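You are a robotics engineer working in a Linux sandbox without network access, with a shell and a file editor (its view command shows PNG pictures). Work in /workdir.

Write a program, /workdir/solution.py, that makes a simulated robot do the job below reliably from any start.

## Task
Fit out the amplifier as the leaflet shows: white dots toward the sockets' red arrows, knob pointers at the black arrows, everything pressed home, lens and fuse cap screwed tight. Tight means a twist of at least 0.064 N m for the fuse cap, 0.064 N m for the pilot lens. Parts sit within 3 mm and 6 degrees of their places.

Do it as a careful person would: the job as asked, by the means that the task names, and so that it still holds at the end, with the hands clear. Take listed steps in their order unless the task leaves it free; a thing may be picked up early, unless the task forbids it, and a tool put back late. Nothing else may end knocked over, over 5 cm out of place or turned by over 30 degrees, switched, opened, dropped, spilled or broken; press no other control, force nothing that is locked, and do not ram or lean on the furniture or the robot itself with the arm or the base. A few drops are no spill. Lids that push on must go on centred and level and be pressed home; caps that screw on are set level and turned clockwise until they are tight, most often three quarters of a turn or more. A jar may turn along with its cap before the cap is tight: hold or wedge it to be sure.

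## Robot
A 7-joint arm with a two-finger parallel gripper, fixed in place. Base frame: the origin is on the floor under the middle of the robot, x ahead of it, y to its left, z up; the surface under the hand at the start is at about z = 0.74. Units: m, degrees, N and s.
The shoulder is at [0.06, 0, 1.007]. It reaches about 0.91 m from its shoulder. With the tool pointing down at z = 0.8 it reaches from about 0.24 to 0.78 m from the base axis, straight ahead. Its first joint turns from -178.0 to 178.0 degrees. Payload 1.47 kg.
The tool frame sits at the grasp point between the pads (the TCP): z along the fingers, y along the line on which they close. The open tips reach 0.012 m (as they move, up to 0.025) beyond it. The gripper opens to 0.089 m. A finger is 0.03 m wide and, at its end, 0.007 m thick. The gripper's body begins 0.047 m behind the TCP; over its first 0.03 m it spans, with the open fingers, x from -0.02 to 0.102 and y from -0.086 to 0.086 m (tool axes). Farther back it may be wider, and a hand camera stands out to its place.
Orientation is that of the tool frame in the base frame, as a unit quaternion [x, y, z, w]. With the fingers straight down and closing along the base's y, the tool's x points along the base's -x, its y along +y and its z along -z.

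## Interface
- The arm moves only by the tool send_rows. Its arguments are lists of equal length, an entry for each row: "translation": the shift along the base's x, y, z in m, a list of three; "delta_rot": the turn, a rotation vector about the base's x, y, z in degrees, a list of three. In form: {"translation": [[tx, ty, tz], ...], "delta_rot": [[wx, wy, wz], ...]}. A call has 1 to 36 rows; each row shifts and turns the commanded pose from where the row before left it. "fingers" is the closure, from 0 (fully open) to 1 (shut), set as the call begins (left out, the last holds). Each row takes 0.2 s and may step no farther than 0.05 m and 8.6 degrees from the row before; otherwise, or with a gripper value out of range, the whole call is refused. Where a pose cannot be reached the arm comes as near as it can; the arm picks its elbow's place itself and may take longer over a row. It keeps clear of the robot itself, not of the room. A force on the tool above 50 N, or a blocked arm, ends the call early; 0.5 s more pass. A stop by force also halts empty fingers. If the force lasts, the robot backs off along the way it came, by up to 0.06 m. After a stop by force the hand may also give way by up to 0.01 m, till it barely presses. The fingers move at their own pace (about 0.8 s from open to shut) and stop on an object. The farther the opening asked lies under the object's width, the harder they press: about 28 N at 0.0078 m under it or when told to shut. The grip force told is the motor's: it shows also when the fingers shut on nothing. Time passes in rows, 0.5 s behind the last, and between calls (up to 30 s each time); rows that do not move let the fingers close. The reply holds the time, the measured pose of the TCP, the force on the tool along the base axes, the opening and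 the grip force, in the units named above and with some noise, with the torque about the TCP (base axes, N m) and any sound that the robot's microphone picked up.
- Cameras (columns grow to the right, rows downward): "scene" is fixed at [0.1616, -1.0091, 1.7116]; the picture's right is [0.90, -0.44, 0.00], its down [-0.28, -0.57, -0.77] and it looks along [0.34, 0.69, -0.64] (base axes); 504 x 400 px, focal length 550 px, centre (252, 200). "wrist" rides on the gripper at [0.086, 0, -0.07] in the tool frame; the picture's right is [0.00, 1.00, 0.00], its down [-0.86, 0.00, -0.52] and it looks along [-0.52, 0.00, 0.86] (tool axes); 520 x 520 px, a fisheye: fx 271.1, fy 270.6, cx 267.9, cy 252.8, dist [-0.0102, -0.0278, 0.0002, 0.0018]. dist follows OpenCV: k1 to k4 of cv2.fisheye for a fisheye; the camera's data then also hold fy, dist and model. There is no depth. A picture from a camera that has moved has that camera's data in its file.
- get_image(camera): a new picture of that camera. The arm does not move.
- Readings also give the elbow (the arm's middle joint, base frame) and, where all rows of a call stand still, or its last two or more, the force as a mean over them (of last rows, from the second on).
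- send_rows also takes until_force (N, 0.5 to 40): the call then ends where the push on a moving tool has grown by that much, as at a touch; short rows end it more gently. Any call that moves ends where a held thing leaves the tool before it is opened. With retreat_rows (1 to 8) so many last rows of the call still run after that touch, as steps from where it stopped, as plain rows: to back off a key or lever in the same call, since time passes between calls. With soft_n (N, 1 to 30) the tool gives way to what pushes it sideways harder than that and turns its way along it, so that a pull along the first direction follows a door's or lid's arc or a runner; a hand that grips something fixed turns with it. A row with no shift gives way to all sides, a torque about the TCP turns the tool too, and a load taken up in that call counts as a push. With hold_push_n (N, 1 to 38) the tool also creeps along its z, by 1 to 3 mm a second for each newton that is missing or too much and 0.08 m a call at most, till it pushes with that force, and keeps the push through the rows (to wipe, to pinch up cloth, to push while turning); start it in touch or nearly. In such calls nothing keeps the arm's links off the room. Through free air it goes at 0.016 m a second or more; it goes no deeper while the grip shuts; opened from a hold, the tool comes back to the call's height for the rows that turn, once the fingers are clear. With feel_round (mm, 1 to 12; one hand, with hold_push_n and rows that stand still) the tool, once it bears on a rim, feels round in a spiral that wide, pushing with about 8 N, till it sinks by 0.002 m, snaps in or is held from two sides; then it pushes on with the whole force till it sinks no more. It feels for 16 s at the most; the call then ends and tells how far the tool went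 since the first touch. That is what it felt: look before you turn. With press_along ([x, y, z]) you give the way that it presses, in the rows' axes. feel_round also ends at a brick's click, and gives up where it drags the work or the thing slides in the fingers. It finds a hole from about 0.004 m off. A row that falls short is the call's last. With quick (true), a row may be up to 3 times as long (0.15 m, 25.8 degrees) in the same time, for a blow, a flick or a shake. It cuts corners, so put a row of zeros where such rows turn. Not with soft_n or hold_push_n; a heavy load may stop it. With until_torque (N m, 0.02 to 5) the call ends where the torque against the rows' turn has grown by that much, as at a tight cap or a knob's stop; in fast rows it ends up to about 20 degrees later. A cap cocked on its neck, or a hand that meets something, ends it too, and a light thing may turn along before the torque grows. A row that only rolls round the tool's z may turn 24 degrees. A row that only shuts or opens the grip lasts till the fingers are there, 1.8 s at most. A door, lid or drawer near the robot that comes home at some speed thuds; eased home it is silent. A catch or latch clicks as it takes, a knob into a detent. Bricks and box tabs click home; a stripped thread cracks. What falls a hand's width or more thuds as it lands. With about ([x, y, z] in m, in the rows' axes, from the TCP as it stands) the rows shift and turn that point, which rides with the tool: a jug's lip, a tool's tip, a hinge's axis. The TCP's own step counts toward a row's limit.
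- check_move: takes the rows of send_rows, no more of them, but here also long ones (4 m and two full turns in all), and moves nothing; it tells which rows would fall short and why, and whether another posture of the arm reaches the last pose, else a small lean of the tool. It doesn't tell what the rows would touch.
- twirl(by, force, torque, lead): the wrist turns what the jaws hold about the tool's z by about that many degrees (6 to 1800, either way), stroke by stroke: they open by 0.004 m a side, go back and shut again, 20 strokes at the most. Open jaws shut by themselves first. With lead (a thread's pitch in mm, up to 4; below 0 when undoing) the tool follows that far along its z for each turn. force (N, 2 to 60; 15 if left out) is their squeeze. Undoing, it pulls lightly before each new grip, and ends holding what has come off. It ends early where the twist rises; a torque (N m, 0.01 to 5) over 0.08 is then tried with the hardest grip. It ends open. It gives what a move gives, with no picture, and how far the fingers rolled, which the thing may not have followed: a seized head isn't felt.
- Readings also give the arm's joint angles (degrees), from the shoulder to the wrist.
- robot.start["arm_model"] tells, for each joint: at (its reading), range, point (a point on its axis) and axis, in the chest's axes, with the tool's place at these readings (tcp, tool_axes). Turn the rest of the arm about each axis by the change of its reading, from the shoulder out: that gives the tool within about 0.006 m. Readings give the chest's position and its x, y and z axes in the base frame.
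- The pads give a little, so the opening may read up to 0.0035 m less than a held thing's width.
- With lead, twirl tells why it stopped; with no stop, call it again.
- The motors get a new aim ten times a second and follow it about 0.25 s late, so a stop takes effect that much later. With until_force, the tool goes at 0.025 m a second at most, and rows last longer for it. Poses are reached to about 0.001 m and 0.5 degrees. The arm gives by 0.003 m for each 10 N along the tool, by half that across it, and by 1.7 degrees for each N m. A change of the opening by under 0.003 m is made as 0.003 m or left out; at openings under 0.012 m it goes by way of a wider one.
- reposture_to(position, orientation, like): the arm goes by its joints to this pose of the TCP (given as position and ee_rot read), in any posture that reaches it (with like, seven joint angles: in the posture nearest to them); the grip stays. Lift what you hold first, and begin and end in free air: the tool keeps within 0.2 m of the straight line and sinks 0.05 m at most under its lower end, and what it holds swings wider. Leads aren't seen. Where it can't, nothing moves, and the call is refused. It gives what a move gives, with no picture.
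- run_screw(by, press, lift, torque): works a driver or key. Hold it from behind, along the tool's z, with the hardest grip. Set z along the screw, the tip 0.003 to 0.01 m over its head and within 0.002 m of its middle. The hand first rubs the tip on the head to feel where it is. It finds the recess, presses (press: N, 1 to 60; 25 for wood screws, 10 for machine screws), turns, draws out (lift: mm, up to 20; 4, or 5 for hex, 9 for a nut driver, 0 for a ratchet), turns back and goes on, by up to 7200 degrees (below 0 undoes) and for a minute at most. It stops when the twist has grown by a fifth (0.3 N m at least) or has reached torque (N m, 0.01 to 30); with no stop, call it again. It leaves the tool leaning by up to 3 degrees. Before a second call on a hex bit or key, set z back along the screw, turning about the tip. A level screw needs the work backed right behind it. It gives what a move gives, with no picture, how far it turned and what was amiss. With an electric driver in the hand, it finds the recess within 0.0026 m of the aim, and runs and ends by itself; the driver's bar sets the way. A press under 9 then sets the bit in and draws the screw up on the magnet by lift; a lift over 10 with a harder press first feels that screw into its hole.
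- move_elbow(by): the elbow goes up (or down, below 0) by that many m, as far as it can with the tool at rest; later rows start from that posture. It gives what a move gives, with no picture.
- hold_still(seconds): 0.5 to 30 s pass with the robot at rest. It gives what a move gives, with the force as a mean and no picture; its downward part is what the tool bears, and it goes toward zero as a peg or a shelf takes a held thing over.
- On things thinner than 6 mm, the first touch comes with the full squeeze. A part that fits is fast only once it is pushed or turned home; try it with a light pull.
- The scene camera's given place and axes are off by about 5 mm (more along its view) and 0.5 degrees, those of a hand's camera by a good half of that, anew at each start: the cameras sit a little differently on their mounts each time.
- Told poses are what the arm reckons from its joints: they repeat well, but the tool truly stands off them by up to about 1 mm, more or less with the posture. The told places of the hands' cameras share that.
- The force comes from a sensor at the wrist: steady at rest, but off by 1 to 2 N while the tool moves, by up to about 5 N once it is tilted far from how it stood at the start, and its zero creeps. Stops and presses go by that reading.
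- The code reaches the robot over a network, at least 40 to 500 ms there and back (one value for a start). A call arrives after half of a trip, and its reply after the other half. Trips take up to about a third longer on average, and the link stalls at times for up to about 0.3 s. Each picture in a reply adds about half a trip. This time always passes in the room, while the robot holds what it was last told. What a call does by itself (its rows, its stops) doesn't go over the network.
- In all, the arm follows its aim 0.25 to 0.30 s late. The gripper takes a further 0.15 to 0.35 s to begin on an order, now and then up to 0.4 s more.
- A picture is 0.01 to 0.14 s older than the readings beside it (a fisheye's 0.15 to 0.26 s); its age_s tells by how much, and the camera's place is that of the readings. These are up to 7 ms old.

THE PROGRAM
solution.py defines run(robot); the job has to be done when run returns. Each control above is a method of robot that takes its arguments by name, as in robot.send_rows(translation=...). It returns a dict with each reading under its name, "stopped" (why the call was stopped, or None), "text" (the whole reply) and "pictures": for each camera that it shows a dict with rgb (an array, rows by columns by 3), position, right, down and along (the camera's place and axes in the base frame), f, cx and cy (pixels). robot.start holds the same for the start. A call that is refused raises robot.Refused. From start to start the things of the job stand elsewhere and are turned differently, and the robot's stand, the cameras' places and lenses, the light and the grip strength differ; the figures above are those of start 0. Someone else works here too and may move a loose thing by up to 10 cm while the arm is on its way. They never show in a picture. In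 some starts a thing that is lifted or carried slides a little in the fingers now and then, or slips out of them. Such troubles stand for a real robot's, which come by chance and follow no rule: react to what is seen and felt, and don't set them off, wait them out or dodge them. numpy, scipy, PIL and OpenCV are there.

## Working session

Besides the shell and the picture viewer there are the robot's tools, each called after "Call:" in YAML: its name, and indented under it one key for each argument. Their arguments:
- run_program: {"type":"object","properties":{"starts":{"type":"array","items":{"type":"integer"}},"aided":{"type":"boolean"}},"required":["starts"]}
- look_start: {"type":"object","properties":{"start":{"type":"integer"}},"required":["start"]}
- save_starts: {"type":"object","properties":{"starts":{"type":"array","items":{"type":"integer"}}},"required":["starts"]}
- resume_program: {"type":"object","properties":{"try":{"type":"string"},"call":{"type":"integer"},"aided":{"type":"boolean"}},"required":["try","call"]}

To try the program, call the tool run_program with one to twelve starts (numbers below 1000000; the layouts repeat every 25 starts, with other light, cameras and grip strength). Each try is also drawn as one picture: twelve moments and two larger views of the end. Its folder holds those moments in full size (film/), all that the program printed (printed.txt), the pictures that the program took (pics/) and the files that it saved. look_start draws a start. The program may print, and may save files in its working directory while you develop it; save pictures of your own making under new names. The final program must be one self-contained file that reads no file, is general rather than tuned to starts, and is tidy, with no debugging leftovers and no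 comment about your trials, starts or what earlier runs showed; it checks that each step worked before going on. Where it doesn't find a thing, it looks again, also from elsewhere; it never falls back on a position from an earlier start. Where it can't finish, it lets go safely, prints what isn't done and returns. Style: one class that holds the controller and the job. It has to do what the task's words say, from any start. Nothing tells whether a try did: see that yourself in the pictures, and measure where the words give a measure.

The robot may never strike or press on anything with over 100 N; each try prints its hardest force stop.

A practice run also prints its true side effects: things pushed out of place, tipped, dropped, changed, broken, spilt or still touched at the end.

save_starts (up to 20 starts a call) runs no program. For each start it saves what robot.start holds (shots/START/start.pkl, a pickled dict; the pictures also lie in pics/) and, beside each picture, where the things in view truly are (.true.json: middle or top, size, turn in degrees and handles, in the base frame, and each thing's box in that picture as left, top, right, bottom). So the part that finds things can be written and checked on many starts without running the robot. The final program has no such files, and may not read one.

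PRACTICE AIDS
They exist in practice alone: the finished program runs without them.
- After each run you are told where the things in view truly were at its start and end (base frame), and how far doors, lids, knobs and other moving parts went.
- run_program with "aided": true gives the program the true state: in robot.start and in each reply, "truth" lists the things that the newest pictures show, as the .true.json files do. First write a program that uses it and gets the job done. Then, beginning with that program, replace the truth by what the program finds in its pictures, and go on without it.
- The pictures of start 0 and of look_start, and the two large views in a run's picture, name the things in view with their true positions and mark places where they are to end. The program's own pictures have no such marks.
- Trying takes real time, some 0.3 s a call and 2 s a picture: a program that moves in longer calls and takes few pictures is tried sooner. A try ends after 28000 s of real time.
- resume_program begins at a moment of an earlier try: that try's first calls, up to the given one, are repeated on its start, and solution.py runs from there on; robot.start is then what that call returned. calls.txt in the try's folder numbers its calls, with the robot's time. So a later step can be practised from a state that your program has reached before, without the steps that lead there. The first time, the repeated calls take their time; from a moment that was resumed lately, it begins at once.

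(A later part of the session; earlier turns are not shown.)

View /workdir/runs/019_start7/film.png

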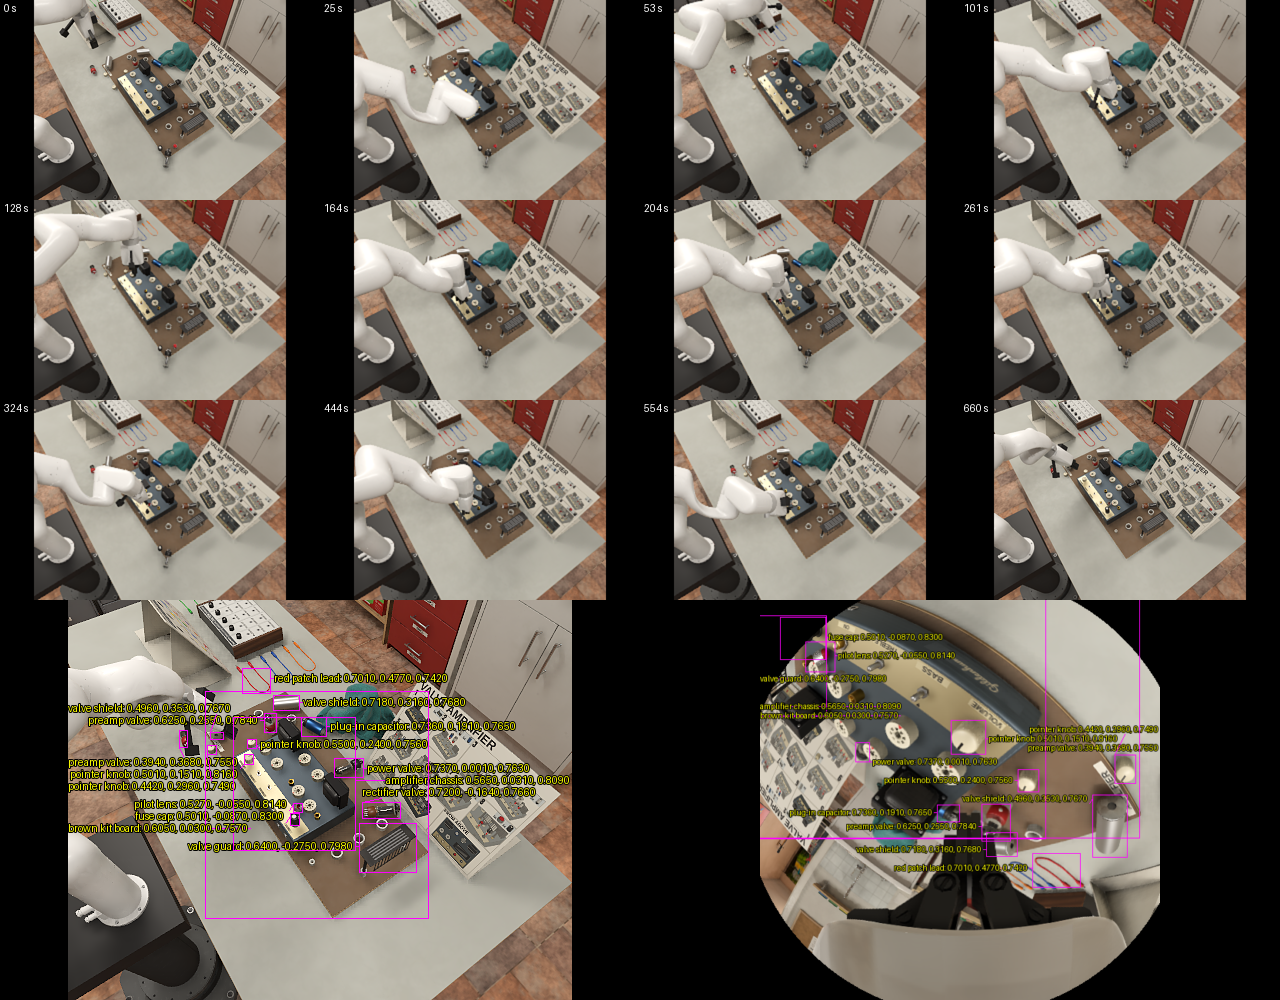

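```bash
cd /workdir; wc -l src/*.py; cat src/00_head.py src/10_util.py src/20_kit.py
```

```text
    20 src/00_head.py
   246 src/10_util.py
    31 src/20_kit.py
   138 src/22_parts.py
    65 src/24_holds.py
   148 src/30_control.py
   166 src/40_camera.py
   268 src/50_see.py
   124 src/55_marks.py
   145 src/60_plan.py
   140 src/70_skills.py
   185 src/80_job.py
    90 src/base0.py
   104 src/dev.py
    47 src/vt.py
  1917 total
"""Fits out the valve amplifier kit, step by step as its leaflet shows.

Lengths are in mm and angles in degrees; a pose is a 4 x 4 matrix in the robot's base frame.
The kit's own frame lies under the middle of the chassis, with x to its back and y to its left.
A part's own frame lies at its foot, with z along its axis.
"""
from types import SimpleNamespace

import cv2
import numpy as np
from scipy.optimize import least_squares
from scipy.spatial.transform import Rotation

X, Y, Z = np.eye(3)
STANDOFF = 50.0  # how far back the hand waits before it closes in on a part
WIDE_AIMS = ((-0.3, 0, 1), (0.1, 0, 1), (-0.25, 0.55, 1), (-0.25, -0.55, 1))
PROBES = [(1.7, 0), (-1.7, 0), (0, 1.4), (0, -1.4), (3.4, 0), (-3.4, 0), (1.7, 1.4), (-1.7, -1.4), (1.7, -1.4), (-1.7, 1.4),
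          (5.1, 0), (-5.1, 0), (6.8, 0), (-6.8, 0)]  # where to try for a hole: along the pads and across them
HOP = 3.0  # the forfeit for laying a part down and taking it anew


# ---------------------------------------------------------------------------------- geometry

def unit(v):
    v = np.asarray(v, float)
    return v / (np.linalg.norm(v, axis=-1, keepdims=True) + 1e-12)


def pose(p=(0, 0, 0), rot=np.eye(3)):
    p, rot = np.asarray(p, float), np.asarray(rot, float)
    out = np.zeros(np.broadcast_shapes(p.shape[:-1], rot.shape[:-2]) + (4, 4))
    out[..., :3, :3], out[..., :3, 3], out[..., 3, 3] = rot, p, 1
    return out


def turn(axis, degrees=1.0):
    """The pose, or poses, of a turn about an axis through the origin."""
    vector = np.asarray(axis, float) * np.asarray(degrees, float)[..., None]
    rot = Rotation.from_rotvec(vector.reshape(-1, 3), degrees=True).as_matrix()
    return pose(rot=rot.reshape(vector.shape + (3,)))


def along(p, axis, side=X):
    """The pose at p with its z along the axis and its x as near to the side as can be."""
    z = unit(axis)
    y = unit(np.cross(z, np.asarray(side) + 1e-6 * np.array([1, 2, 3])))
    return pose(p, np.stack(np.broadcast_arrays(np.cross(y, z), y, z), -1))


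def apply(frame, points):
    points = np.asarray(points, float)
    if points.ndim == 1:
        return frame[..., :3, :3] @ points + frame[..., :3, 3]
    return points @ np.swapaxes(frame[..., :3, :3], -1, -2) + frame[..., None, :3, 3]


def invert(frame):
    rot = np.swapaxes(frame[..., :3, :3], -1, -2)
    return pose(-(rot @ frame[..., :3, 3:])[..., 0], rot)


def heading(v):
    return np.degrees(np.arctan2(v[..., 1], v[..., 0]))


def level(degrees):
    a = np.radians(degrees)
    return np.stack([np.cos(a), np.sin(a), np.zeros_like(a)], -1)


def lean(v):
    return np.degrees(np.arccos(np.clip(unit(v)[..., 2], -1, 1)))


def wrap(degrees):
    return (degrees + 180) % 360 - 180


def grid(*axes):
    return [a.ravel() for a in np.meshgrid(*[np.asarray(a, float) for a in axes], indexing="ij")]


def box(x0, x1, y0, y1, z0, z1):
    """A solid is a pose and its half sizes: three for a box, radius and half length for a cylinder."""
    return pose(((x0 + x1) / 2, (y0 + y1) / 2, (z0 + z1) / 2)), np.array([x1 - x0, y1 - y0, z1 - z0]) / 2


def cylinder(x, y, radius, z0, z1):
    return pose((x, y, (z0 + z1) / 2)), np.array([radius, (z1 - z0) / 2])


def placed(frame, solids):
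    return [(frame @ at, half) for at, half in solids]


def distance(points, solids, limit=30.0):
    """Signed distance of points (..., 3) from the nearest solid, up to the limit."""
    flat = points.reshape(-1, 3).astype(np.float32)
    out = np.full(len(flat), limit, np.float32)
    low, high = flat.min(0), flat.max(0)
    for at, half in solids:
        reach = np.abs(at[:3, :3]) @ (half if len(half) == 3 else half[[0, 0, 1]]) + limit
        a, b = at[:3, 3] - reach, at[:3, 3] + reach
        if (a > high).any() or (b < low).any():
            continue
        near = np.flatnonzero((flat[:, 2] < b[2]) & (flat[:, 0] > a[0]) & (flat[:, 0] < b[0])
                              & (flat[:, 1] > a[1]) & (flat[:, 1] < b[1]))
        local = ((flat[near] - at[:3, 3]) @ at[:3, :3]).T
        if len(half) == 2:
            local = np.stack([np.hypot(local[0], local[1]), local[2]])
        over = np.abs(local) - half[:, None]
        gap = np.sqrt((np.maximum(over, 0) ** 2).sum(0)) + np.minimum(over.max(0), 0)
        out[near] = np.minimum(out[near], gap)
    return out.reshape(points.shape[:-1])


def clearance(frames, balls, solids, limit=20.0):
    """The least gap between the solids and balls (x, y, z, radius) that ride on each of the frames."""
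    gaps = distance(apply(frames, balls[:, :3]), solids, limit + balls[:, 3].max()) - balls[:, 3]
    return np.minimum(gaps.min(-1), limit)


# ---------------------------------------------------------------------------------- the arm

LINKS = np.array([[0, 0, 0], [0, 0, 293], [52.5, 0, 0], [-77.5, 0, 342.5], [0, 0, 0], [-76, 0, 97], [0, 0, 149.8]])
JOINT_LOW = np.array([-170, -110, -170, 29, -168, -90, -168])
JOINT_HIGH = np.array([170, 112, 170, 175, 168, 160, 168])
HALF_TURN = turn(Z, 180)


def forward(shoulder, joints):
    """The tool's pose and the places of the seven joints."""
    frame, places = pose(shoulder), []
    for i, link in enumerate(LINKS):
        frame = frame @ turn(Y if i % 2 else Z, joints[..., i])
        places.append(frame[..., :3, 3])
        frame = frame @ pose(link)
    return frame @ HALF_TURN, np.stack(places, -2)


def arm_plane(shoulder, tools, roll):
    """For given angles of the last joint: the first, second and fourth joint and the wrist's axis."""
    c, s = np.cos(roll)[..., None], np.sin(roll)[..., None]
    x, y, z, p = (tools[..., :3, i] for i in range(4))
    wrist = p - shoulder - (LINKS[5, 2] + LINKS[6, 2]) * z - LINKS[5, 0] * (s * y - c * x)
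    upper, fore = 1j * LINKS[2, 0] + LINKS[1, 2], 1j * LINKS[3, 0] + LINKS[3, 2]
    goal = 1j * np.hypot(wrist[..., 0], wrist[..., 1]) + wrist[..., 2]
    bend = (abs(goal) ** 2 - abs(upper) ** 2 - abs(fore) ** 2) / (2 * abs(upper) * abs(fore))
    elbow = np.arccos(np.clip(bend, -1, 1)) + np.angle(upper / fore)
    pitch = np.angle(goal / (upper + fore * np.exp(1j * elbow)))
    swing = np.arctan2(wrist[..., 1], wrist[..., 0])
    axis = -s * x - c * y
    ahead = axis[..., 0] * np.cos(swing) + axis[..., 1] * np.sin(swing)
    return swing, pitch, elbow, axis, ahead * np.sin(pitch + elbow) + axis[..., 2] * np.cos(pitch + elbow)


def inverse(shoulder, tools):
    """All postures with the elbow up that reach the tool poses, and the pose that each belongs to."""
    rolls = np.radians(np.linspace(JOINT_LOW[6], JOINT_HIGH[6], 29))
    skew = arm_plane(shoulder, tools[:, None], rolls)[4]
    which, step = np.nonzero(skew[:, :-1] * skew[:, 1:] <= 0)
    tools, low, high, sign = tools[which], rolls[step], rolls[step + 1], np.sign(skew[which, step])
    for _ in range(12):
        roll = (low + high) / 2
        swing, pitch, elbow, axis, skew = arm_plane(shoulder, tools, roll)
        low, high = np.where(skew * sign > 0, roll, low), np.where(skew * sign > 0, high, roll)
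    fore = (turn(Z, np.degrees(swing)) @ turn(Y, np.degrees(pitch + elbow)))[:, :3, :3]
    axis, z = np.einsum("nij,ni->nj", fore, axis), np.einsum("nij,ni->nj", fore, tools[:, :3, 2])
    twist = np.arctan2(-axis[:, 0], axis[:, 1])
    nod = np.arctan2(z[:, 0] * np.cos(twist) + z[:, 1] * np.sin(twist), z[:, 2])
    joints = np.degrees(np.stack([swing, pitch, 0 * swing, elbow, twist, nod, roll], -1))
    good = ((joints > JOINT_LOW) & (joints < JOINT_HIGH)).all(1) & (np.abs(joints[:, 5]) > 14)
    return joints[good], which[good]


def arm_balls(places):
    """Centres and radii of balls that cover the arm from its elbow to its flange."""
    fore = [places[..., 3, :] + t * (places[..., 5, :] - places[..., 3, :]) for t in np.linspace(0, 1, 6)]
    wrist = [places[..., 5, :] + t * (places[..., 6, :] - places[..., 5, :]) for t in (0.3, 0.6)]
    return np.stack(fore + wrist, -2), np.array([85, 90, 85, 80, 80, 80, 75, 60])


def fingertips(opening):
    """How far the tips reach beyond the grasp point."""
    return np.sqrt(55 ** 2 - (opening / 2 - 9) ** 2) - 30.3


def hand_balls(opening):
    """Balls (x, y, z, radius) in the tool frame that cover the fingers, the gripper and the camera."""
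    inner, tip = opening / 2, fingertips(opening)
    crank = np.arcsin((inner - 9) / 55) + 0.42
    finger = [(x, inner + 3.5, tip - back, 3.5) for x in (-12, -4, 4, 12) for back in (3, 10)]
    finger += [(x, inner + 3.5, tip - back, 3.5) for x in (-12, 12) for back in (17, 24, 32)]
    finger += [(x, inner + 7.5, tip - back, 6.5) for x in (-3, 3) for back in (15, 25, 35)]
    finger += [(x, inner + 10, tip - 44, 8) for x in (-8, 8)] + [(0, inner + 18, tip - 49, 10), (0, inner + 26, tip - 59, 10)]
    finger += [(0, 35 + length * np.sin(crank), length * np.cos(crank) - 90.7, 9.5) for length in (22, 36, 50)]
    body = [(x, y, -56, 11) for x in (-14, 14) for y in (-39, -20, 0, 20, 39)]
    body += [(0, y, z, r) for y in (-28, 0, 28) for z, r in ((-74, 27), (-97, 30))]
    body += [(0, y, -122, 36) for y in (-12, 12)] + [(0, 0, -150, 43), (0, 0, -178, 56), (0, -44, -158, 12)]
    body += [(x, y, z, 11) for x, z in ((-33, -88), (-46, -88), (-46, -106)) for y in (-8, 8)]
    body += [(90, 0, -80, 22), (68, 0, -105, 12), (52, 0, -120, 12)]
    return np.array(finger + [(x, -y, z, r) for x, y, z, r in finger] + body)


# ---------------------------------------------------------------------------------- pictures

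def project(view, points):
    """Pixel columns and rows of points in a view."""
    local = (points - view.pose[:3, 3]) @ view.pose[:3, :3]
    x, y, z = local[..., 0], local[..., 1], local[..., 2]
    if view.dist is None:
        scale = 1 / np.maximum(z, 1e-3)
    else:
        r = np.hypot(x, y) + 1e-9
        t = np.minimum(np.arctan2(r, z), 1.6)
        k, t2 = view.dist, t * t
        scale = t * (1 + t2 * (k[0] + t2 * (k[1] + t2 * (k[2] + t2 * k[3])))) / r
    return np.stack([view.fx * x * scale + view.cx, view.fy * y * scale + view.cy], -1)


def sample(image, pixels):
    """An image's values at pixels (..., 2); zero outside of it."""
    count = pixels.size // 2
    flat = np.zeros((-(-count // 1024) * 1024, 2), np.float32)
    flat[:count] = pixels.reshape(-1, 2)
    values = cv2.remap(image, flat.reshape(-1, 1024, 2), None, cv2.INTER_LINEAR)
    return values.reshape(len(flat), -1)[:count].reshape(pixels.shape[:-1] + image.shape[2:])


def plan_view(frame, half_x, half_y, step):
    """A raster of points in a frame's x-y plane, with rows along x and columns along y."""
    x, y = np.meshgrid(np.arange(-half_x, half_x + 1e-6, step), np.arange(-half_y, half_y + 1e-6, step), indexing="ij")
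    return apply(frame, np.stack([x, y, 0 * x], -1))


def pixel_rays(view, step):
    """The directions in which every step-th pixel of a view looks."""
    rows, columns = np.mgrid[:view.rgb.shape[0]:step, :view.rgb.shape[1]:step] + (step - 1) / 2
    x, y = (columns - view.cx) / view.fx, (rows - view.cy) / view.fy
    r = np.hypot(x, y) + 1e-9
    t = np.arctan(r) if view.dist is None else r
    for _ in range(0 if view.dist is None else 5):
        t = r / (1 + np.polyval([*view.dist[::-1], 0], t * t))
    return np.stack([x / r * np.sin(t), y / r * np.sin(t), np.cos(t)], -1) @ view.pose[:3, :3].T


def cast(origin, rays, solids):
    """How far each ray goes till it meets a solid, and which one that is."""
    flat = rays.reshape(-1, 3).astype(np.float32)
    depth, which = np.full(len(flat), 5000, np.float32), np.full(len(flat), -1)
    for index, (at, half) in enumerate(solids):
        offset, size = at[:3, 3] - origin, np.linalg.norm(half)
        span = np.linalg.norm(offset)
        near = np.flatnonzero(flat @ offset >= (np.sqrt(span ** 2 - size ** 2) if span > size else -span))
        o, d = -offset @ at[:3, :3], flat[near] @ at[:3, :3] + 1e-9
        faces = 3 if len(half) == 3 else 1
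        walls = [(side * half[-faces:] - o[-faces:]) / d[:, -faces:] for side in (-1, 1)]
        enter, leave = np.minimum(*walls).max(1), np.maximum(*walls).min(1)
        if len(half) == 2:
            a, b = (d[:, :2] ** 2).sum(1), d[:, :2] @ o[:2]
            root = np.sqrt(np.maximum(b * b - a * (o[:2] @ o[:2] - half[0] ** 2), 0))
            enter, leave = np.maximum(enter, (-b - root) / a), np.minimum(leave, (root - b) / a)
        hit = (enter < leave) & (enter > 0) & (enter < depth[near])
        depth[near[hit]], which[near[hit]] = enter[hit], index
    return depth.reshape(rays.shape[:-1]), which.reshape(rays.shape[:-1])


# ---------------------------------------------------------------------------------- the kit

TABLE, BOARD, PLATE, SOCKET_TOP = 740.0, 748.0, 804.0, 818.6
PANEL = (-90.05, -44.2, -153.0, 153.0)
SOCKETS = [(62, -32), (62, 32), (-8, 125), (-8, 62), (-8, -46), (-8, -100)]
BUSHES = [(-8, -11), (-8, -135)]
SHAFTS = [(-64, 120), (-64, 65), (-64, 10)]
LAMP, HOLDER = (-64, -50), (-64, -118)
RINGS = [(60, 225), (60, 300), (135, 225), (-10, -225), (60, -225), (135, -225)]
POSTS = [(13, -305), (137, -305)]
FUSE_STAND = (-75, -210)
STANDS = {"guard": pose((75, -305, BOARD)), "fuse": pose((*FUSE_STAND, BOARD + 1))}
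VALVE_FOOT = 805.5

GROUND = [box(-1500, 1500, -1500, 1500, 600, TABLE), box(-110, 190, -350, 350, 700, BOARD)]
HOLDERS = ([cylinder(x, y, 14.5, BOARD, 762) for x, y in RINGS] + [cylinder(x, y, 7.5, BOARD, 774) for x, y in POSTS]
           + [cylinder(*FUSE_STAND, 7.5, BOARD, 760)])
CHASSIS = [box(-95, 95, -160, 160, BOARD, PLATE),
           box(50, 76, 75, 147, PLATE, 871), box(50, 76, -147, -75, PLATE, 871),
           box(37, 89, 83, 139, PLATE, 863), box(37, 89, -139, -83, PLATE, 863)]
FITTINGS = ([cylinder(x, y, 17.3, PLATE, SOCKET_TOP) for x, y in SOCKETS]
            + [cylinder(x, y, 7.5, PLATE, 817) for x, y in BUSHES] + [cylinder(x, y, 3.2, PLATE, 821) for x, y in SHAFTS]
            + [cylinder(*LAMP, 6.5, PLATE, 819), cylinder(*HOLDER, 6.5, PLATE, 824)])
LEAFLET = [(pose((321, -267, 867)) @ turn(Y, 35.8), np.array([10, 229, 165])), box(300, 412, -496, -38, TABLE, 850)]
SHIRT = [cylinder(320, 130, 92, TABLE, 812), cylinder(245, 160, 44, TABLE, 775), cylinder(320, 55, 46, TABLE, 790)]
SURROUNDINGS = LEAFLET + SHIRT + [box(-115, 85, 518, 950, TABLE, 1005), box(110, 360, 570, 950, TABLE, 830)]
LABEL = box(-108, -93, 238, 344, BOARD, BOARD + 0.3)
LEADS = box(105, 420, 392, 640, TABLE, TABLE + 4)
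TABLE_TOP = (-365, 425, -605, 900)
```

```bash
cd /workdir; cat src/22_parts.py src/24_holds.py src/30_control.py
```

```text
# Colours as seen against a neutral table: mean and spread of log brightness, log red/green and log blue/green.
COLOURS = {
    "table": [(0.00, 0.00, 0.00, 0.08, 0.014, 0.016), (-0.25, 0.005, -0.015, 0.20, 0.018, 0.022)],
    "board": [(-0.58, 0.18, -0.15, 0.13, 0.02, 0.025), (-0.95, 0.19, -0.16, 0.27, 0.028, 0.038)],
    "plate": [(-0.66, -0.10, 0.12, 0.30, 0.03, 0.03), (-1.45, 0.04, -0.02, 0.25, 0.06, 0.06)],
    "gold": [(0.07, 0.06, -0.15, 0.20, 0.025, 0.04), (0.25, 0.01, -0.07, 0.10, 0.025, 0.06)],
    "white": [(0.12, 0.01, 0.01, 0.14, 0.02, 0.025), (-0.40, 0.04, -0.02, 0.35, 0.035, 0.04)],
    "red": [(-0.90, 1.20, 0.01, 0.22, 0.25, 0.06), (-0.50, 0.72, 0.02, 0.22, 0.24, 0.05)],
    "wine": [(-1.67, 1.30, 0.12, 0.30, 0.35, 0.08), (-1.40, 0.35, 0.03, 0.45, 0.20, 0.07)],
    "rust": [(-1.00, 0.49, -0.37, 0.27, 0.07, 0.08), (-0.67, 0.34, -0.18, 0.23, 0.07, 0.07)],
    "blue": [(-0.82, -0.34, 0.36, 0.55, 0.14, 0.09), (-0.93, -0.59, 0.51, 0.35, 0.10, 0.06)],
    "black": [(-1.10, 0.02, 0.015, 0.33, 0.028, 0.032), (-1.50, 0.08, -0.045, 0.33, 0.045, 0.05)],
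    "grey": [(-0.68, 0.01, 0.02, 0.30, 0.025, 0.03), (-1.08, 0.08, -0.05, 0.27, 0.045, 0.045)],
    "metal": [(0.00, 0.00, 0.03, 0.28, 0.02, 0.028), (-0.48, 0.05, -0.02, 0.20, 0.045, 0.045)],
    "chrome": [(-0.22, 0.01, 0.01, 0.28, 0.03, 0.03), (-0.80, 0.15, -0.09, 0.28, 0.06, 0.08)],
    "cream": [(0.12, 0.04, -0.07, 0.10, 0.015, 0.025), (-0.20, 0.06, -0.10, 0.22, 0.022, 0.03)],
}
MATERIALS = ["red", "rust", "blue", "wine", "black", "grey", "metal", "chrome", "cream", "white", "any"]


def round_kind(name, count, key, bands, outline):
    """A part that is round about its axis.

    A band (z0, r0, z1, r1, material) is a strip of its coloured surface, listed from the foot's middle outward
    and up; the outline's corners (z, r) give its silhouette and, as cylinders, the room that it takes.
    """
    height, radius = outline[-1][0], max(r for _, r in outline)
    pitch, spots, edges = max(radius / 3.6, 2), [], []
    for z0, r0, z1, r1, material in bands:
        length = np.hypot(z1 - z0, r1 - r0)
        rows = max(1, round(length / pitch))
        for t in (np.arange(rows) + 0.5) / rows:
            z, r = z0 + t * (z1 - z0), r0 + t * (r1 - r0)
            count_round = 2 * max(2, round(np.pi * r / pitch))
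            for out in level((np.arange(count_round) + 0.5) * 360 / count_round):
                normal = ((z1 - z0) * out - (r1 - r0) * Z) / length
                if out[0] > 0 or r0 != r1:
                    area = 2 * np.pi * r * length / rows / count_round
                    spots.append((*(r * out + z * Z), *normal, area, MATERIALS.index(material)))
    for (z0, r0), (z1, r1) in zip(outline, outline[1:]):
        length = np.hypot(z1 - z0, r1 - r0)
        if z1 - z0 > 0.9 * length > 0 and r0 > 0.7 * radius:
            rows = max(1, round(length / 6))
            edges += [(0, side * (r0 + t * (r1 - r0)), z0 + t * (z1 - z0), 0, side * (r1 - r0) / length, 1,
                       1, 0, 0, 1, 0, 0, length / rows) for t in (np.arange(rows) + 0.5) / rows for side in (-1, 1)]
    for z0, r0, z1, r1, _ in bands:
        if r0 == r1 > 0.7 * radius:
            edges += [(*(r0 * out + z * Z), *np.cross(Z, out), *out, 0, 0, end, np.pi * r0 / 8)
                      for z, end in ((z0, -1), (z1, 1)) for out in level(np.arange(11.0, 360, 22.5))]
    solids = [cylinder(0, 0, max(r0, r1), z0, z1) for (z0, r0), (z1, r1) in zip(outline, outline[1:]) if z1 > z0]
    stations = [(z0 + t * (z1 - z0), r0 + t * (r1 - r0)) for (z0, r0), (z1, r1) in zip(outline, outline[1:])
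                if z1 > z0 for t in np.linspace(0, 1, 2 + int((z1 - z0) / 14))]
    skin = np.array([r * out + z * Z for z, r in stations for out in level(np.arange(0.0, 360, 45))])
    return SimpleNamespace(name=name, count=count, key=key, round=True, keyed=outline[0][1] < radius / 2, standing=None,
                           height=height, radius=radius, show=min(1.3 * radius, 28), least=0.4, dot=22,
                           spots=np.array(spots), edges=np.array(edges), solids=solids, skin=skin)


def valve_kind(name, count, colour, base, glass, anode):
    (shoulder, radius), (top, crown) = glass[-2:]
    bands = [(4, 9, base[0] - 1, 9, "any"), (base[0], 10, base[0], 15.3, colour), (base[0], 15.3, base[1], 15.3, colour),
             (anode[0], 6, anode[1], 6, "grey"), (shoulder, radius - 1, top - 2, crown + 1, "grey"), (top - 2, crown + 1, top, 0, "grey")]
    return round_kind(name, count, colour, bands, [(0, 4), (3, 4), (3, 10), (base[0], 10), (base[0], 15.3), (base[1], 15.3)] + glass)


def collar(kind, bands):
    """The well coloured bands round a valve's white dot, as a kind of their own."""
    kind.collar = round_kind(kind.name, 0, kind.key, bands, [(z, r) for z0, r, z1, _, _ in bands for z in (z0, z1)])


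def standing_shield():
    """A standing shield's side mirrors the table; its lid with the dark hole is what shows."""
    kind = round_kind("shield", 0, "black", [(0, 19.5, 77, 19.5, "any"), (78, 19, 78, 7.5, "metal"), (78, 5, 78, 0, "black")],
                      [(0, 19.5), (78, 19.5)])
    kind.spots = kind.spots[kind.spots[:, 5] > 0.5]
    kind.spots[:, 6] *= np.where(kind.spots[:, 7] == MATERIALS.index("black"), 8, 0.4)
    hole = [(*(5.8 * out + 78 * Z), *np.cross(Z, out), *Z, *Z, 8) for out in level(np.arange(0.0, 360, 22.5))]
    kind.edges, kind.show = np.vstack([kind.edges[kind.edges[:, 2] > 40], hole]), 78
    return kind


def guard_kind():
    def rod(a, b, width, material="black"):
        length = np.linalg.norm(np.subtract(b, a))
        rows = round(length / 9)
        return [(*(a + t * np.subtract(b, a)), 0, 0, 0, width * length / rows, MATERIALS.index(material))
                for t in (np.arange(rows) + 0.5) / rows]

    spots, edges = [], []
    for side in (-1, 1):
        for dx, dy in ((2.6, 0), (-2.6, 0), (0, 2.6), (0, -2.6)):
            spots += rod((62 * side + dx, dy, 0), (62 * side + dx, dy, 99), 4)
        spots += rod((-52, 21 * side, 52), (52, 21 * side, 52), 4) + rod((-67, 21 * side, 100), (67, 21 * side, 100), 4)
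        for x in range(-50, 51, 10):
            spots += rod((x, 21 * side, 54), (x, 21 * side, 99), 1.5)
        edges += [(x, 22 * side, 101, 1, 0, 0, 0, 0, 1, 0, side, 0, 8) for x in range(-64, 65, 8)]
        edges += [(68 * side, y, 101, 0, 1, 0, 0, 0, 1, side, 0, 0, 6) for y in range(-18, 19, 6)]
    spots += [(x, y, 101, 0, 0, 1, 100, MATERIALS.index("grey")) for x in range(-63, 64, 9) for y in (-17, -6, 6, 17)]
    solids = [cylinder(x, 0, 4, 0, 99) for x in (-62, 62)] + [box(-68, 68, -22, 22, 98, 101), box(-52, 52, -22, 22, 50, 99)]
    skin = [(x, 0, z) for x in (-62, 62) for z in range(0, 99, 11)] + [
        (x, y, z) for y in (-22, 22) for z, end in ((50, 52), (67, 52), (84, 52), (101, 68)) for x in np.linspace(-end, end, 9)]
    return SimpleNamespace(name="guard", count=1, key="black", round=False, keyed=False, standing=None,
                           height=101, radius=70, show=28, least=0.4,
                           spots=np.array(spots), edges=np.array(edges), solids=solids, skin=np.array(skin, float))


GUARD = guard_kind()
RECTIFIER = valve_kind("rectifier", 1, "rust", (12, 32), [(32, 15), (50, 18.5), (82, 18.5), (88, 17.5), (99, 8)], (40, 81))
PREAMP = valve_kind("preamp valve", 2, "red", (13, 33.5), [(33.5, 14), (60, 14), (70, 7)], (41, 52))
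POWER = valve_kind("power valve", 2, "black", (13, 33.5), [(33.5, 14.8), (80, 14.6), (90, 7)], (41, 73))
CAPACITOR = round_kind("capacitor", 1, "blue", [
    (4, 9, 12, 9, "any"), (13, 10, 13, 15.3, "black"), (13, 15.3, 24.5, 15.3, "black"), (24.5, 16.4, 80, 16.4, "blue"),
    (80, 16.4, 80, 13, "blue"), (80, 13, 80, 0, "metal")],
    [(0, 4), (3, 4), (3, 10), (13, 10), (13, 15.3), (24.5, 15.3), (24.5, 16.4), (80, 16.4)])
SHIELD = round_kind("shield", 2, "metal", [
    (0, 0, 0, 18, "grey"), (0, 19.5, 77, 19.5, "metal"), (78, 19, 78, 5, "metal"), (78, 4, 78, 0, "black")], [(0, 19.5), (78, 19.5)])
KNOB = round_kind("knob", 3, "cream", [
    (0, 0, 0, 11.6, "cream"), (0, 11.6, 17, 11.6, "cream"), (17, 11.6, 17, 0, "cream")], [(0, 11.6), (17, 11.6)])
CAP = round_kind("fuse cap", 1, "black", [
    (0, 0, 0, 10.4, "black"), (0, 10.4, 23, 10.4, "black"), (24, 10.4, 24, 5.5, "black"), (24, 5, 24, 0, "white")],
    [(0, 10.4), (24, 10.4)])
LENS = round_kind("lens", 1, "red", [
    (0, 0, 0, 7, "wine"), (0, 7.5, 0, 10.4, "metal"), (0, 10.4, 12, 10.4, "chrome"), (12, 10.4, 12, 8.6, "metal"),
    (12, 8.6, 17, 6, "red"), (17, 6, 19, 0, "red")], [(0, 10.4), (12, 10.4), (12, 8.6), (17, 6), (19, 2)])
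FUSE = round_kind("fuse", 1, "metal", [
    (0, 3, 6, 3, "chrome"), (6, 2.8, 26, 2.8, "any"), (26, 3, 32, 3, "chrome"), (32, 3, 32, 0, "metal")], [(0, 3), (32, 3)])
SHIELD.standing, SHIELD.least, KNOB.least, CAPACITOR.dot = standing_shield(), 0.3, 0.3, 19
collar(RECTIFIER, [(13, 15.3, 31, 15.3, "rust")])
collar(PREAMP, [(14, 15.3, 32.5, 15.3, "red")])
collar(POWER, [(14, 15.3, 32.5, 15.3, "black")])
collar(CAPACITOR, [(14, 15.3, 24.5, 15.3, "black"), (24.5, 16.4, 50, 16.4, "blue")])
KINDS = [GUARD, CAPACITOR, PREAMP, RECTIFIER, SHIELD, KNOB, POWER, CAP, LENS, FUSE]



def middle(kind, at):
    return apply(at, kind.height / 2 * Z)


def find_holds(kind, width, frame, marks, enough, anchors, pitches):
    """Tool poses in a part's frame that close the fingers along a frame's y, their widths and their forfeits.

    The marks in that frame's x-z plane are where the pads can bear; so many of them are enough for a firm hold.
    """
    pads = [(0, 8), (0, 14), (7, 7), (10, 5)] + [(-7, 7), (-10, 5), (0, 5)] * (kind.height < 30) + [(0, 2), (13, 1.5)] * (width < 10)
    anchor, pitch, flip, pad = grid(range(len(anchors)), pitches, (0, 180), range(len(pads)))
    corner = np.where(np.sin(np.radians(2 * pitch + 1)) * (90 - flip) > 0, 1, -1)
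    side, depth = np.array(pads)[pad.astype(int)].T
    tip = fingertips(width)
    tools = (pose(np.array(anchors)[anchor.astype(int)]) @ turn(Y, 180 + pitch) @ turn(Z, flip)
             @ pose(np.stack([-corner * side, 0 * side, depth - tip], -1)))
    x, _, z = np.moveaxis(apply(invert(tools), marks), -1, 0)
    bearing = np.clip(np.min([15 - np.abs(x), tip - z - width / 25, z - tip + 36], 0) / min(4, width / 4), 0, 1)
    firm = bearing.sum(1) / enough
    tools = frame @ tools
    lever = np.linalg.norm(apply(tools, (0, 0, tip - 10)) - 0.55 * kind.height * Z, axis=1)
    forfeits = (4 * np.maximum(1 - firm, 0) + lever / 70 + np.abs(side) / 25
                + 2 * np.maximum(-clearance(tools, hand_balls(width), kind.solids) - 0.8, 0))
    keep = (firm > 0.55) & (clearance(tools, hand_balls(kind.opening), kind.solids) > 1) & ((side == 0) | (pitch % 90 > 0))
    return tools[keep], np.full(keep.sum(), width), forfeits[keep]


def resting(kind, turns):
    """The poses in which a part, turned so, rests on a floor with its middle over the origin."""
    poses = turns @ pose(-kind.height / 2 * Z)
    return pose(-apply(poses, kind.skin)[..., 2].min(-1)[..., None] * Z) @ poses


def set_handling(kind, width, barrel, anchors, tilt):
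    """Adds to a round kind the ways to hold it by its barrel and the poses in which it lies."""
    marks = np.arange(*barrel, 1.0)[:, None] * Z
    kind.opening, kind.anchors = width + (8 if width > 10 else 12), anchors
    kind.holds, kind.widths, kind.forfeits = find_holds(
        kind, width, np.eye(4), marks, min(19, 0.65 * len(marks)), np.outer(anchors, Z), np.arange(0, 181, 15))
    kind.rolls = turn(Z, np.arange(0, 360, 15))
    kind.rests = resting(kind, turn(Z, np.arange(0, 360, 30)) @ turn(Y, -tilt))


def set_guard_handling(kind):
    """The guard is held across its barred sides, or between its top and its lower rails."""
    kind.opening = 60
    x, z = grid(np.arange(-50, 51, 5), np.arange(52, 101, 4))
    sides = find_holds(kind, 44, np.eye(4), np.stack([x, 0 * x, z], -1), 20,
                       [(x, 0, z) for x in (-40, -20, 0, 20, 40) for z in (76, 88)], np.arange(-120, 121, 15))
    x, z = grid(np.arange(-51, 52), (-21, 21))
    rails = find_holds(kind, 51, pose((0, 0, 75.5)) @ turn(X, 90), np.stack([x, 0 * x, z], -1), 19,
                       [(x, 0, z) for x in (-30, -15, 0, 15, 30) for z in (-18, 18)], np.arange(0, 360, 15))
    kind.holds, kind.widths, kind.forfeits = (np.concatenate(pair) for pair in zip(sides, rails))
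    kind.rolls = turn(Z, np.array([0, 180]))
    kind.rests = resting(kind, (turn(Z, np.arange(0, 360, 30))[:, None] @ np.array([turn(X, 90), turn(Y, 90)])).reshape(-1, 4, 4))


set_handling(RECTIFIER, 37, (50, 85), (62, 72), 86)
set_handling(CAPACITOR, 32.8, (25, 80), (38, 52, 66), 90)
set_handling(PREAMP, 28, (34, 61), (40, 50), 93)
set_handling(POWER, 29.6, (14, 81), (30, 52, 68), 91)
set_handling(SHIELD, 39, (0, 78), (20, 42, 64), 90)
set_handling(KNOB, 23.2, (0, 17), (10.5, 13), 90)
set_handling(CAP, 20.8, (0, 24), (12, 17), 90)
set_handling(LENS, 20.8, (0, 12), (6, 9.8), 90)
set_handling(FUSE, 6, (14, 32), (27,), 90)
set_guard_handling(GUARD)


class AmplifierJob:
    """The controller and the job."""

    def __init__(self, robot):
        self.robot = robot
        self.reading = robot.start
        self.shoulder = 1000 * np.array(robot.start["chest position"]) + [60, 0, 0]
        self.aim = self.tool()
        self.opening = 1000 * robot.start["grip_width"]
        self.mount = invert(self.tool()) @ self.camera_pose(robot.start["pictures"]["wrist"])
        self.eye = np.eye(4)
        self.bench = self.amp = None
        self.parts = [SimpleNamespace(kind=kind, at=None, last=None, fitted=False, forfeits=kind.forfeits.copy())
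                      for kind in KINDS for _ in range(kind.count)]
        self.bare = np.zeros((0, 3))
        self.white = np.full(3, 180.0)
        self.held = self.in_hand = self.held_width = self.hop = None
        self.heard = set()
        self.load = np.zeros((0, 4))

    # ------------------------------------------------------------------------------ readings and moves

    def tool(self):
        return pose(1000 * np.array(self.reading["position"]), Rotation.from_quat(self.reading["ee_rot"]).as_matrix())

    def joints(self):
        return np.array(self.reading["joint angles"], float)

    def width(self):
        return 1000 * self.reading["grip_width"]

    def note(self, reading):
        """Keeps a reply and the sounds in it; tells whether its call was stopped on the way."""
        self.reading = reading
        for line in reading["text"].splitlines():
            if line.startswith("heard"):
                self.heard.update(sound for sound in ("snap", "pop") if sound in line)
        return bool(reading["stopped"])

    def rest(self, seconds=0.5):
        self.note(self.robot.hold_still(seconds=seconds))
        return np.array(self.reading["force"])

    def move(self, goal, step=20.0, still=0, **options):
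        """Goes straight to the goal; tells whether the call was stopped on the way."""
        shift = (goal - self.aim)[:3, 3]
        rotation = Rotation.from_matrix(goal[:3, :3] @ self.aim[:3, :3].T).as_rotvec(degrees=True)
        count = int(np.clip(np.ceil(max(np.linalg.norm(shift) / step, np.linalg.norm(rotation) / 6)), 1, 36 - still))
        shares = np.minimum(np.arange(1, count + still + 1) / count, 1)
        return self.follow(pose(self.aim[:3, 3] + np.outer(shares, shift), turn(rotation, shares)[:, :3, :3] @ self.aim[:3, :3]), **options)

    def follow(self, path, **options):
        """Goes through a list of poses, one to a row; tells whether the call was stopped on the way."""
        before = np.concatenate([self.aim[None], path[:-1]])
        turns = Rotation.from_matrix(path[:, :3, :3] @ np.swapaxes(before[:, :3, :3], 1, 2)).as_rotvec(degrees=True)
        shifts = (path - before)[:, :3, 3] / 1000
        stopped = self.note(self.robot.send_rows(translation=shifts.tolist(), delta_rot=turns.tolist(), **options))
        self.aim = self.tool() if stopped or "hold_push_n" in options else path[-1]
        return stopped

    def shift(self, by, **options):
        return self.move(pose(by) @ self.aim, **options)

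    def grip(self, opening):
        opening = float(np.clip(opening, 0, 89))
        self.move(self.aim, fingers=1 - opening / 89)
        self.opening = max(opening, min(self.width(), 89))

    # ------------------------------------------------------------------------------ planning

    def part_solids(self, *without):
        return [solid for part in self.parts if part.at is not None and not any(part is other for other in without)
                for solid in placed(part.at, part.kind.solids)]

    def solids(self, *without):
        """Everything that the arm could hit."""
        fixed = placed(self.bench, GROUND + HOLDERS + SURROUNDINGS) + placed(self.amp, CHASSIS + FITTINGS)
        return fixed + self.part_solids(*without)

    def arm_gap(self, joints, solids, limit=20.0):
        centres, radii = arm_balls(forward(self.shoulder, joints)[1])
        return np.minimum((distance(centres, solids, limit + radii.max()) - radii).min(-1), limit)

    def postures(self, tools, solids):
        """For each tool pose the handiest posture that keeps the arm clear, and how unhandy it is."""
        joints, which = inverse(self.shoulder, tools)
        best, effort = np.zeros((len(tools), 7)), np.full(len(tools), np.inf)
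        if len(joints):
            slack = np.minimum(joints - JOINT_LOW, JOINT_HIGH - joints)
            cost = (np.abs(joints - self.joints()).max(1) / 300 + (joints[:, 4] / 100) ** 2 + (joints[:, 5] < 0)
                    + np.maximum(1 - slack / 15, 0).sum(1) + np.maximum(1 - np.abs(joints[:, 5]) / 35, 0) * 2)
            cost[self.arm_gap(joints, solids) < 3] = np.inf
            order = np.argsort(-cost)
            best[which[order]], effort[which[order]] = joints[order], cost[order]
        return best, effort

    def path_gap(self, start, end, solids):
        steps = np.linspace(start, end, int(np.abs(end - start).max() / 1.5) + 3)
        balls = np.vstack([hand_balls(self.opening), self.load])
        return np.minimum(clearance(forward(self.shoulder, steps)[0], balls, solids), self.arm_gap(steps, solids))

    def route(self, goal, solids):
        """Postures that lead to the goal clear of the solids, low ones before high ones."""
        start, best = self.joints(), (-np.inf, None)
        needed = min(12.0, *(self.path_gap(end, end, solids)[0] - 0.5 for end in (start, goal)))
        rise = np.eye(7)[1]
        for first, last in sorted(zip(*grid(*[(0, 5, 10, 16, 24, 36)] * 2)), key=lambda p: max(p) + 0.3 * sum(p)):
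            stops = [start - first * rise] * bool(first) + [goal - last * rise] * bool(last) + [goal]
            gaps = np.concatenate([self.path_gap(a, b, solids) for a, b in zip([start] + stops, stops)])
            wanted = np.minimum(19.0, needed + np.minimum(np.arange(len(gaps)), np.arange(len(gaps))[::-1]))
            margin = (gaps - wanted).min()
            if margin >= 0:
                return stops
            if margin > best[0] and gaps.min() > min(needed, 2.0):
                best = margin, stops
        if best[1] is None:
            raise RuntimeError("no clear way for the arm")
        return best[1]

    def swing(self, goal, depth=0):
        """One move by the joints, in halves where it would stray from the straight line."""
        start = self.joints()
        path = forward(self.shoulder, np.linspace(start, goal, 15))[0]
        points = path[:, :3, 3]
        direct = (np.linalg.norm(points - np.linspace(points[0], points[-1], 15), axis=1).max() < 120
                  and points[:, 2].min() > points[[0, -1], 2].min() - 30)
        if direct or depth > 2:
            try:
                stopped = self.note(self.robot.reposture_to(
                    position=(points[-1] / 1000).tolist(), like=goal.tolist(),
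                    orientation=Rotation.from_matrix(path[-1, :3, :3]).as_quat().tolist()))
            except self.robot.Refused as refusal:
                if depth > 2:
                    raise RuntimeError(f"the arm refused a move: {refusal}")
            else:
                self.aim = self.tool() if stopped else path[-1]
                if stopped:
                    raise RuntimeError(f"a move was stopped: {self.reading['stopped']}")
                return
        self.swing((start + goal) / 2, depth + 1)
        self.swing(goal, depth + 1)

    def travel(self, goal, solids):
        for stop in self.route(goal, solids):
            self.swing(stop)
```

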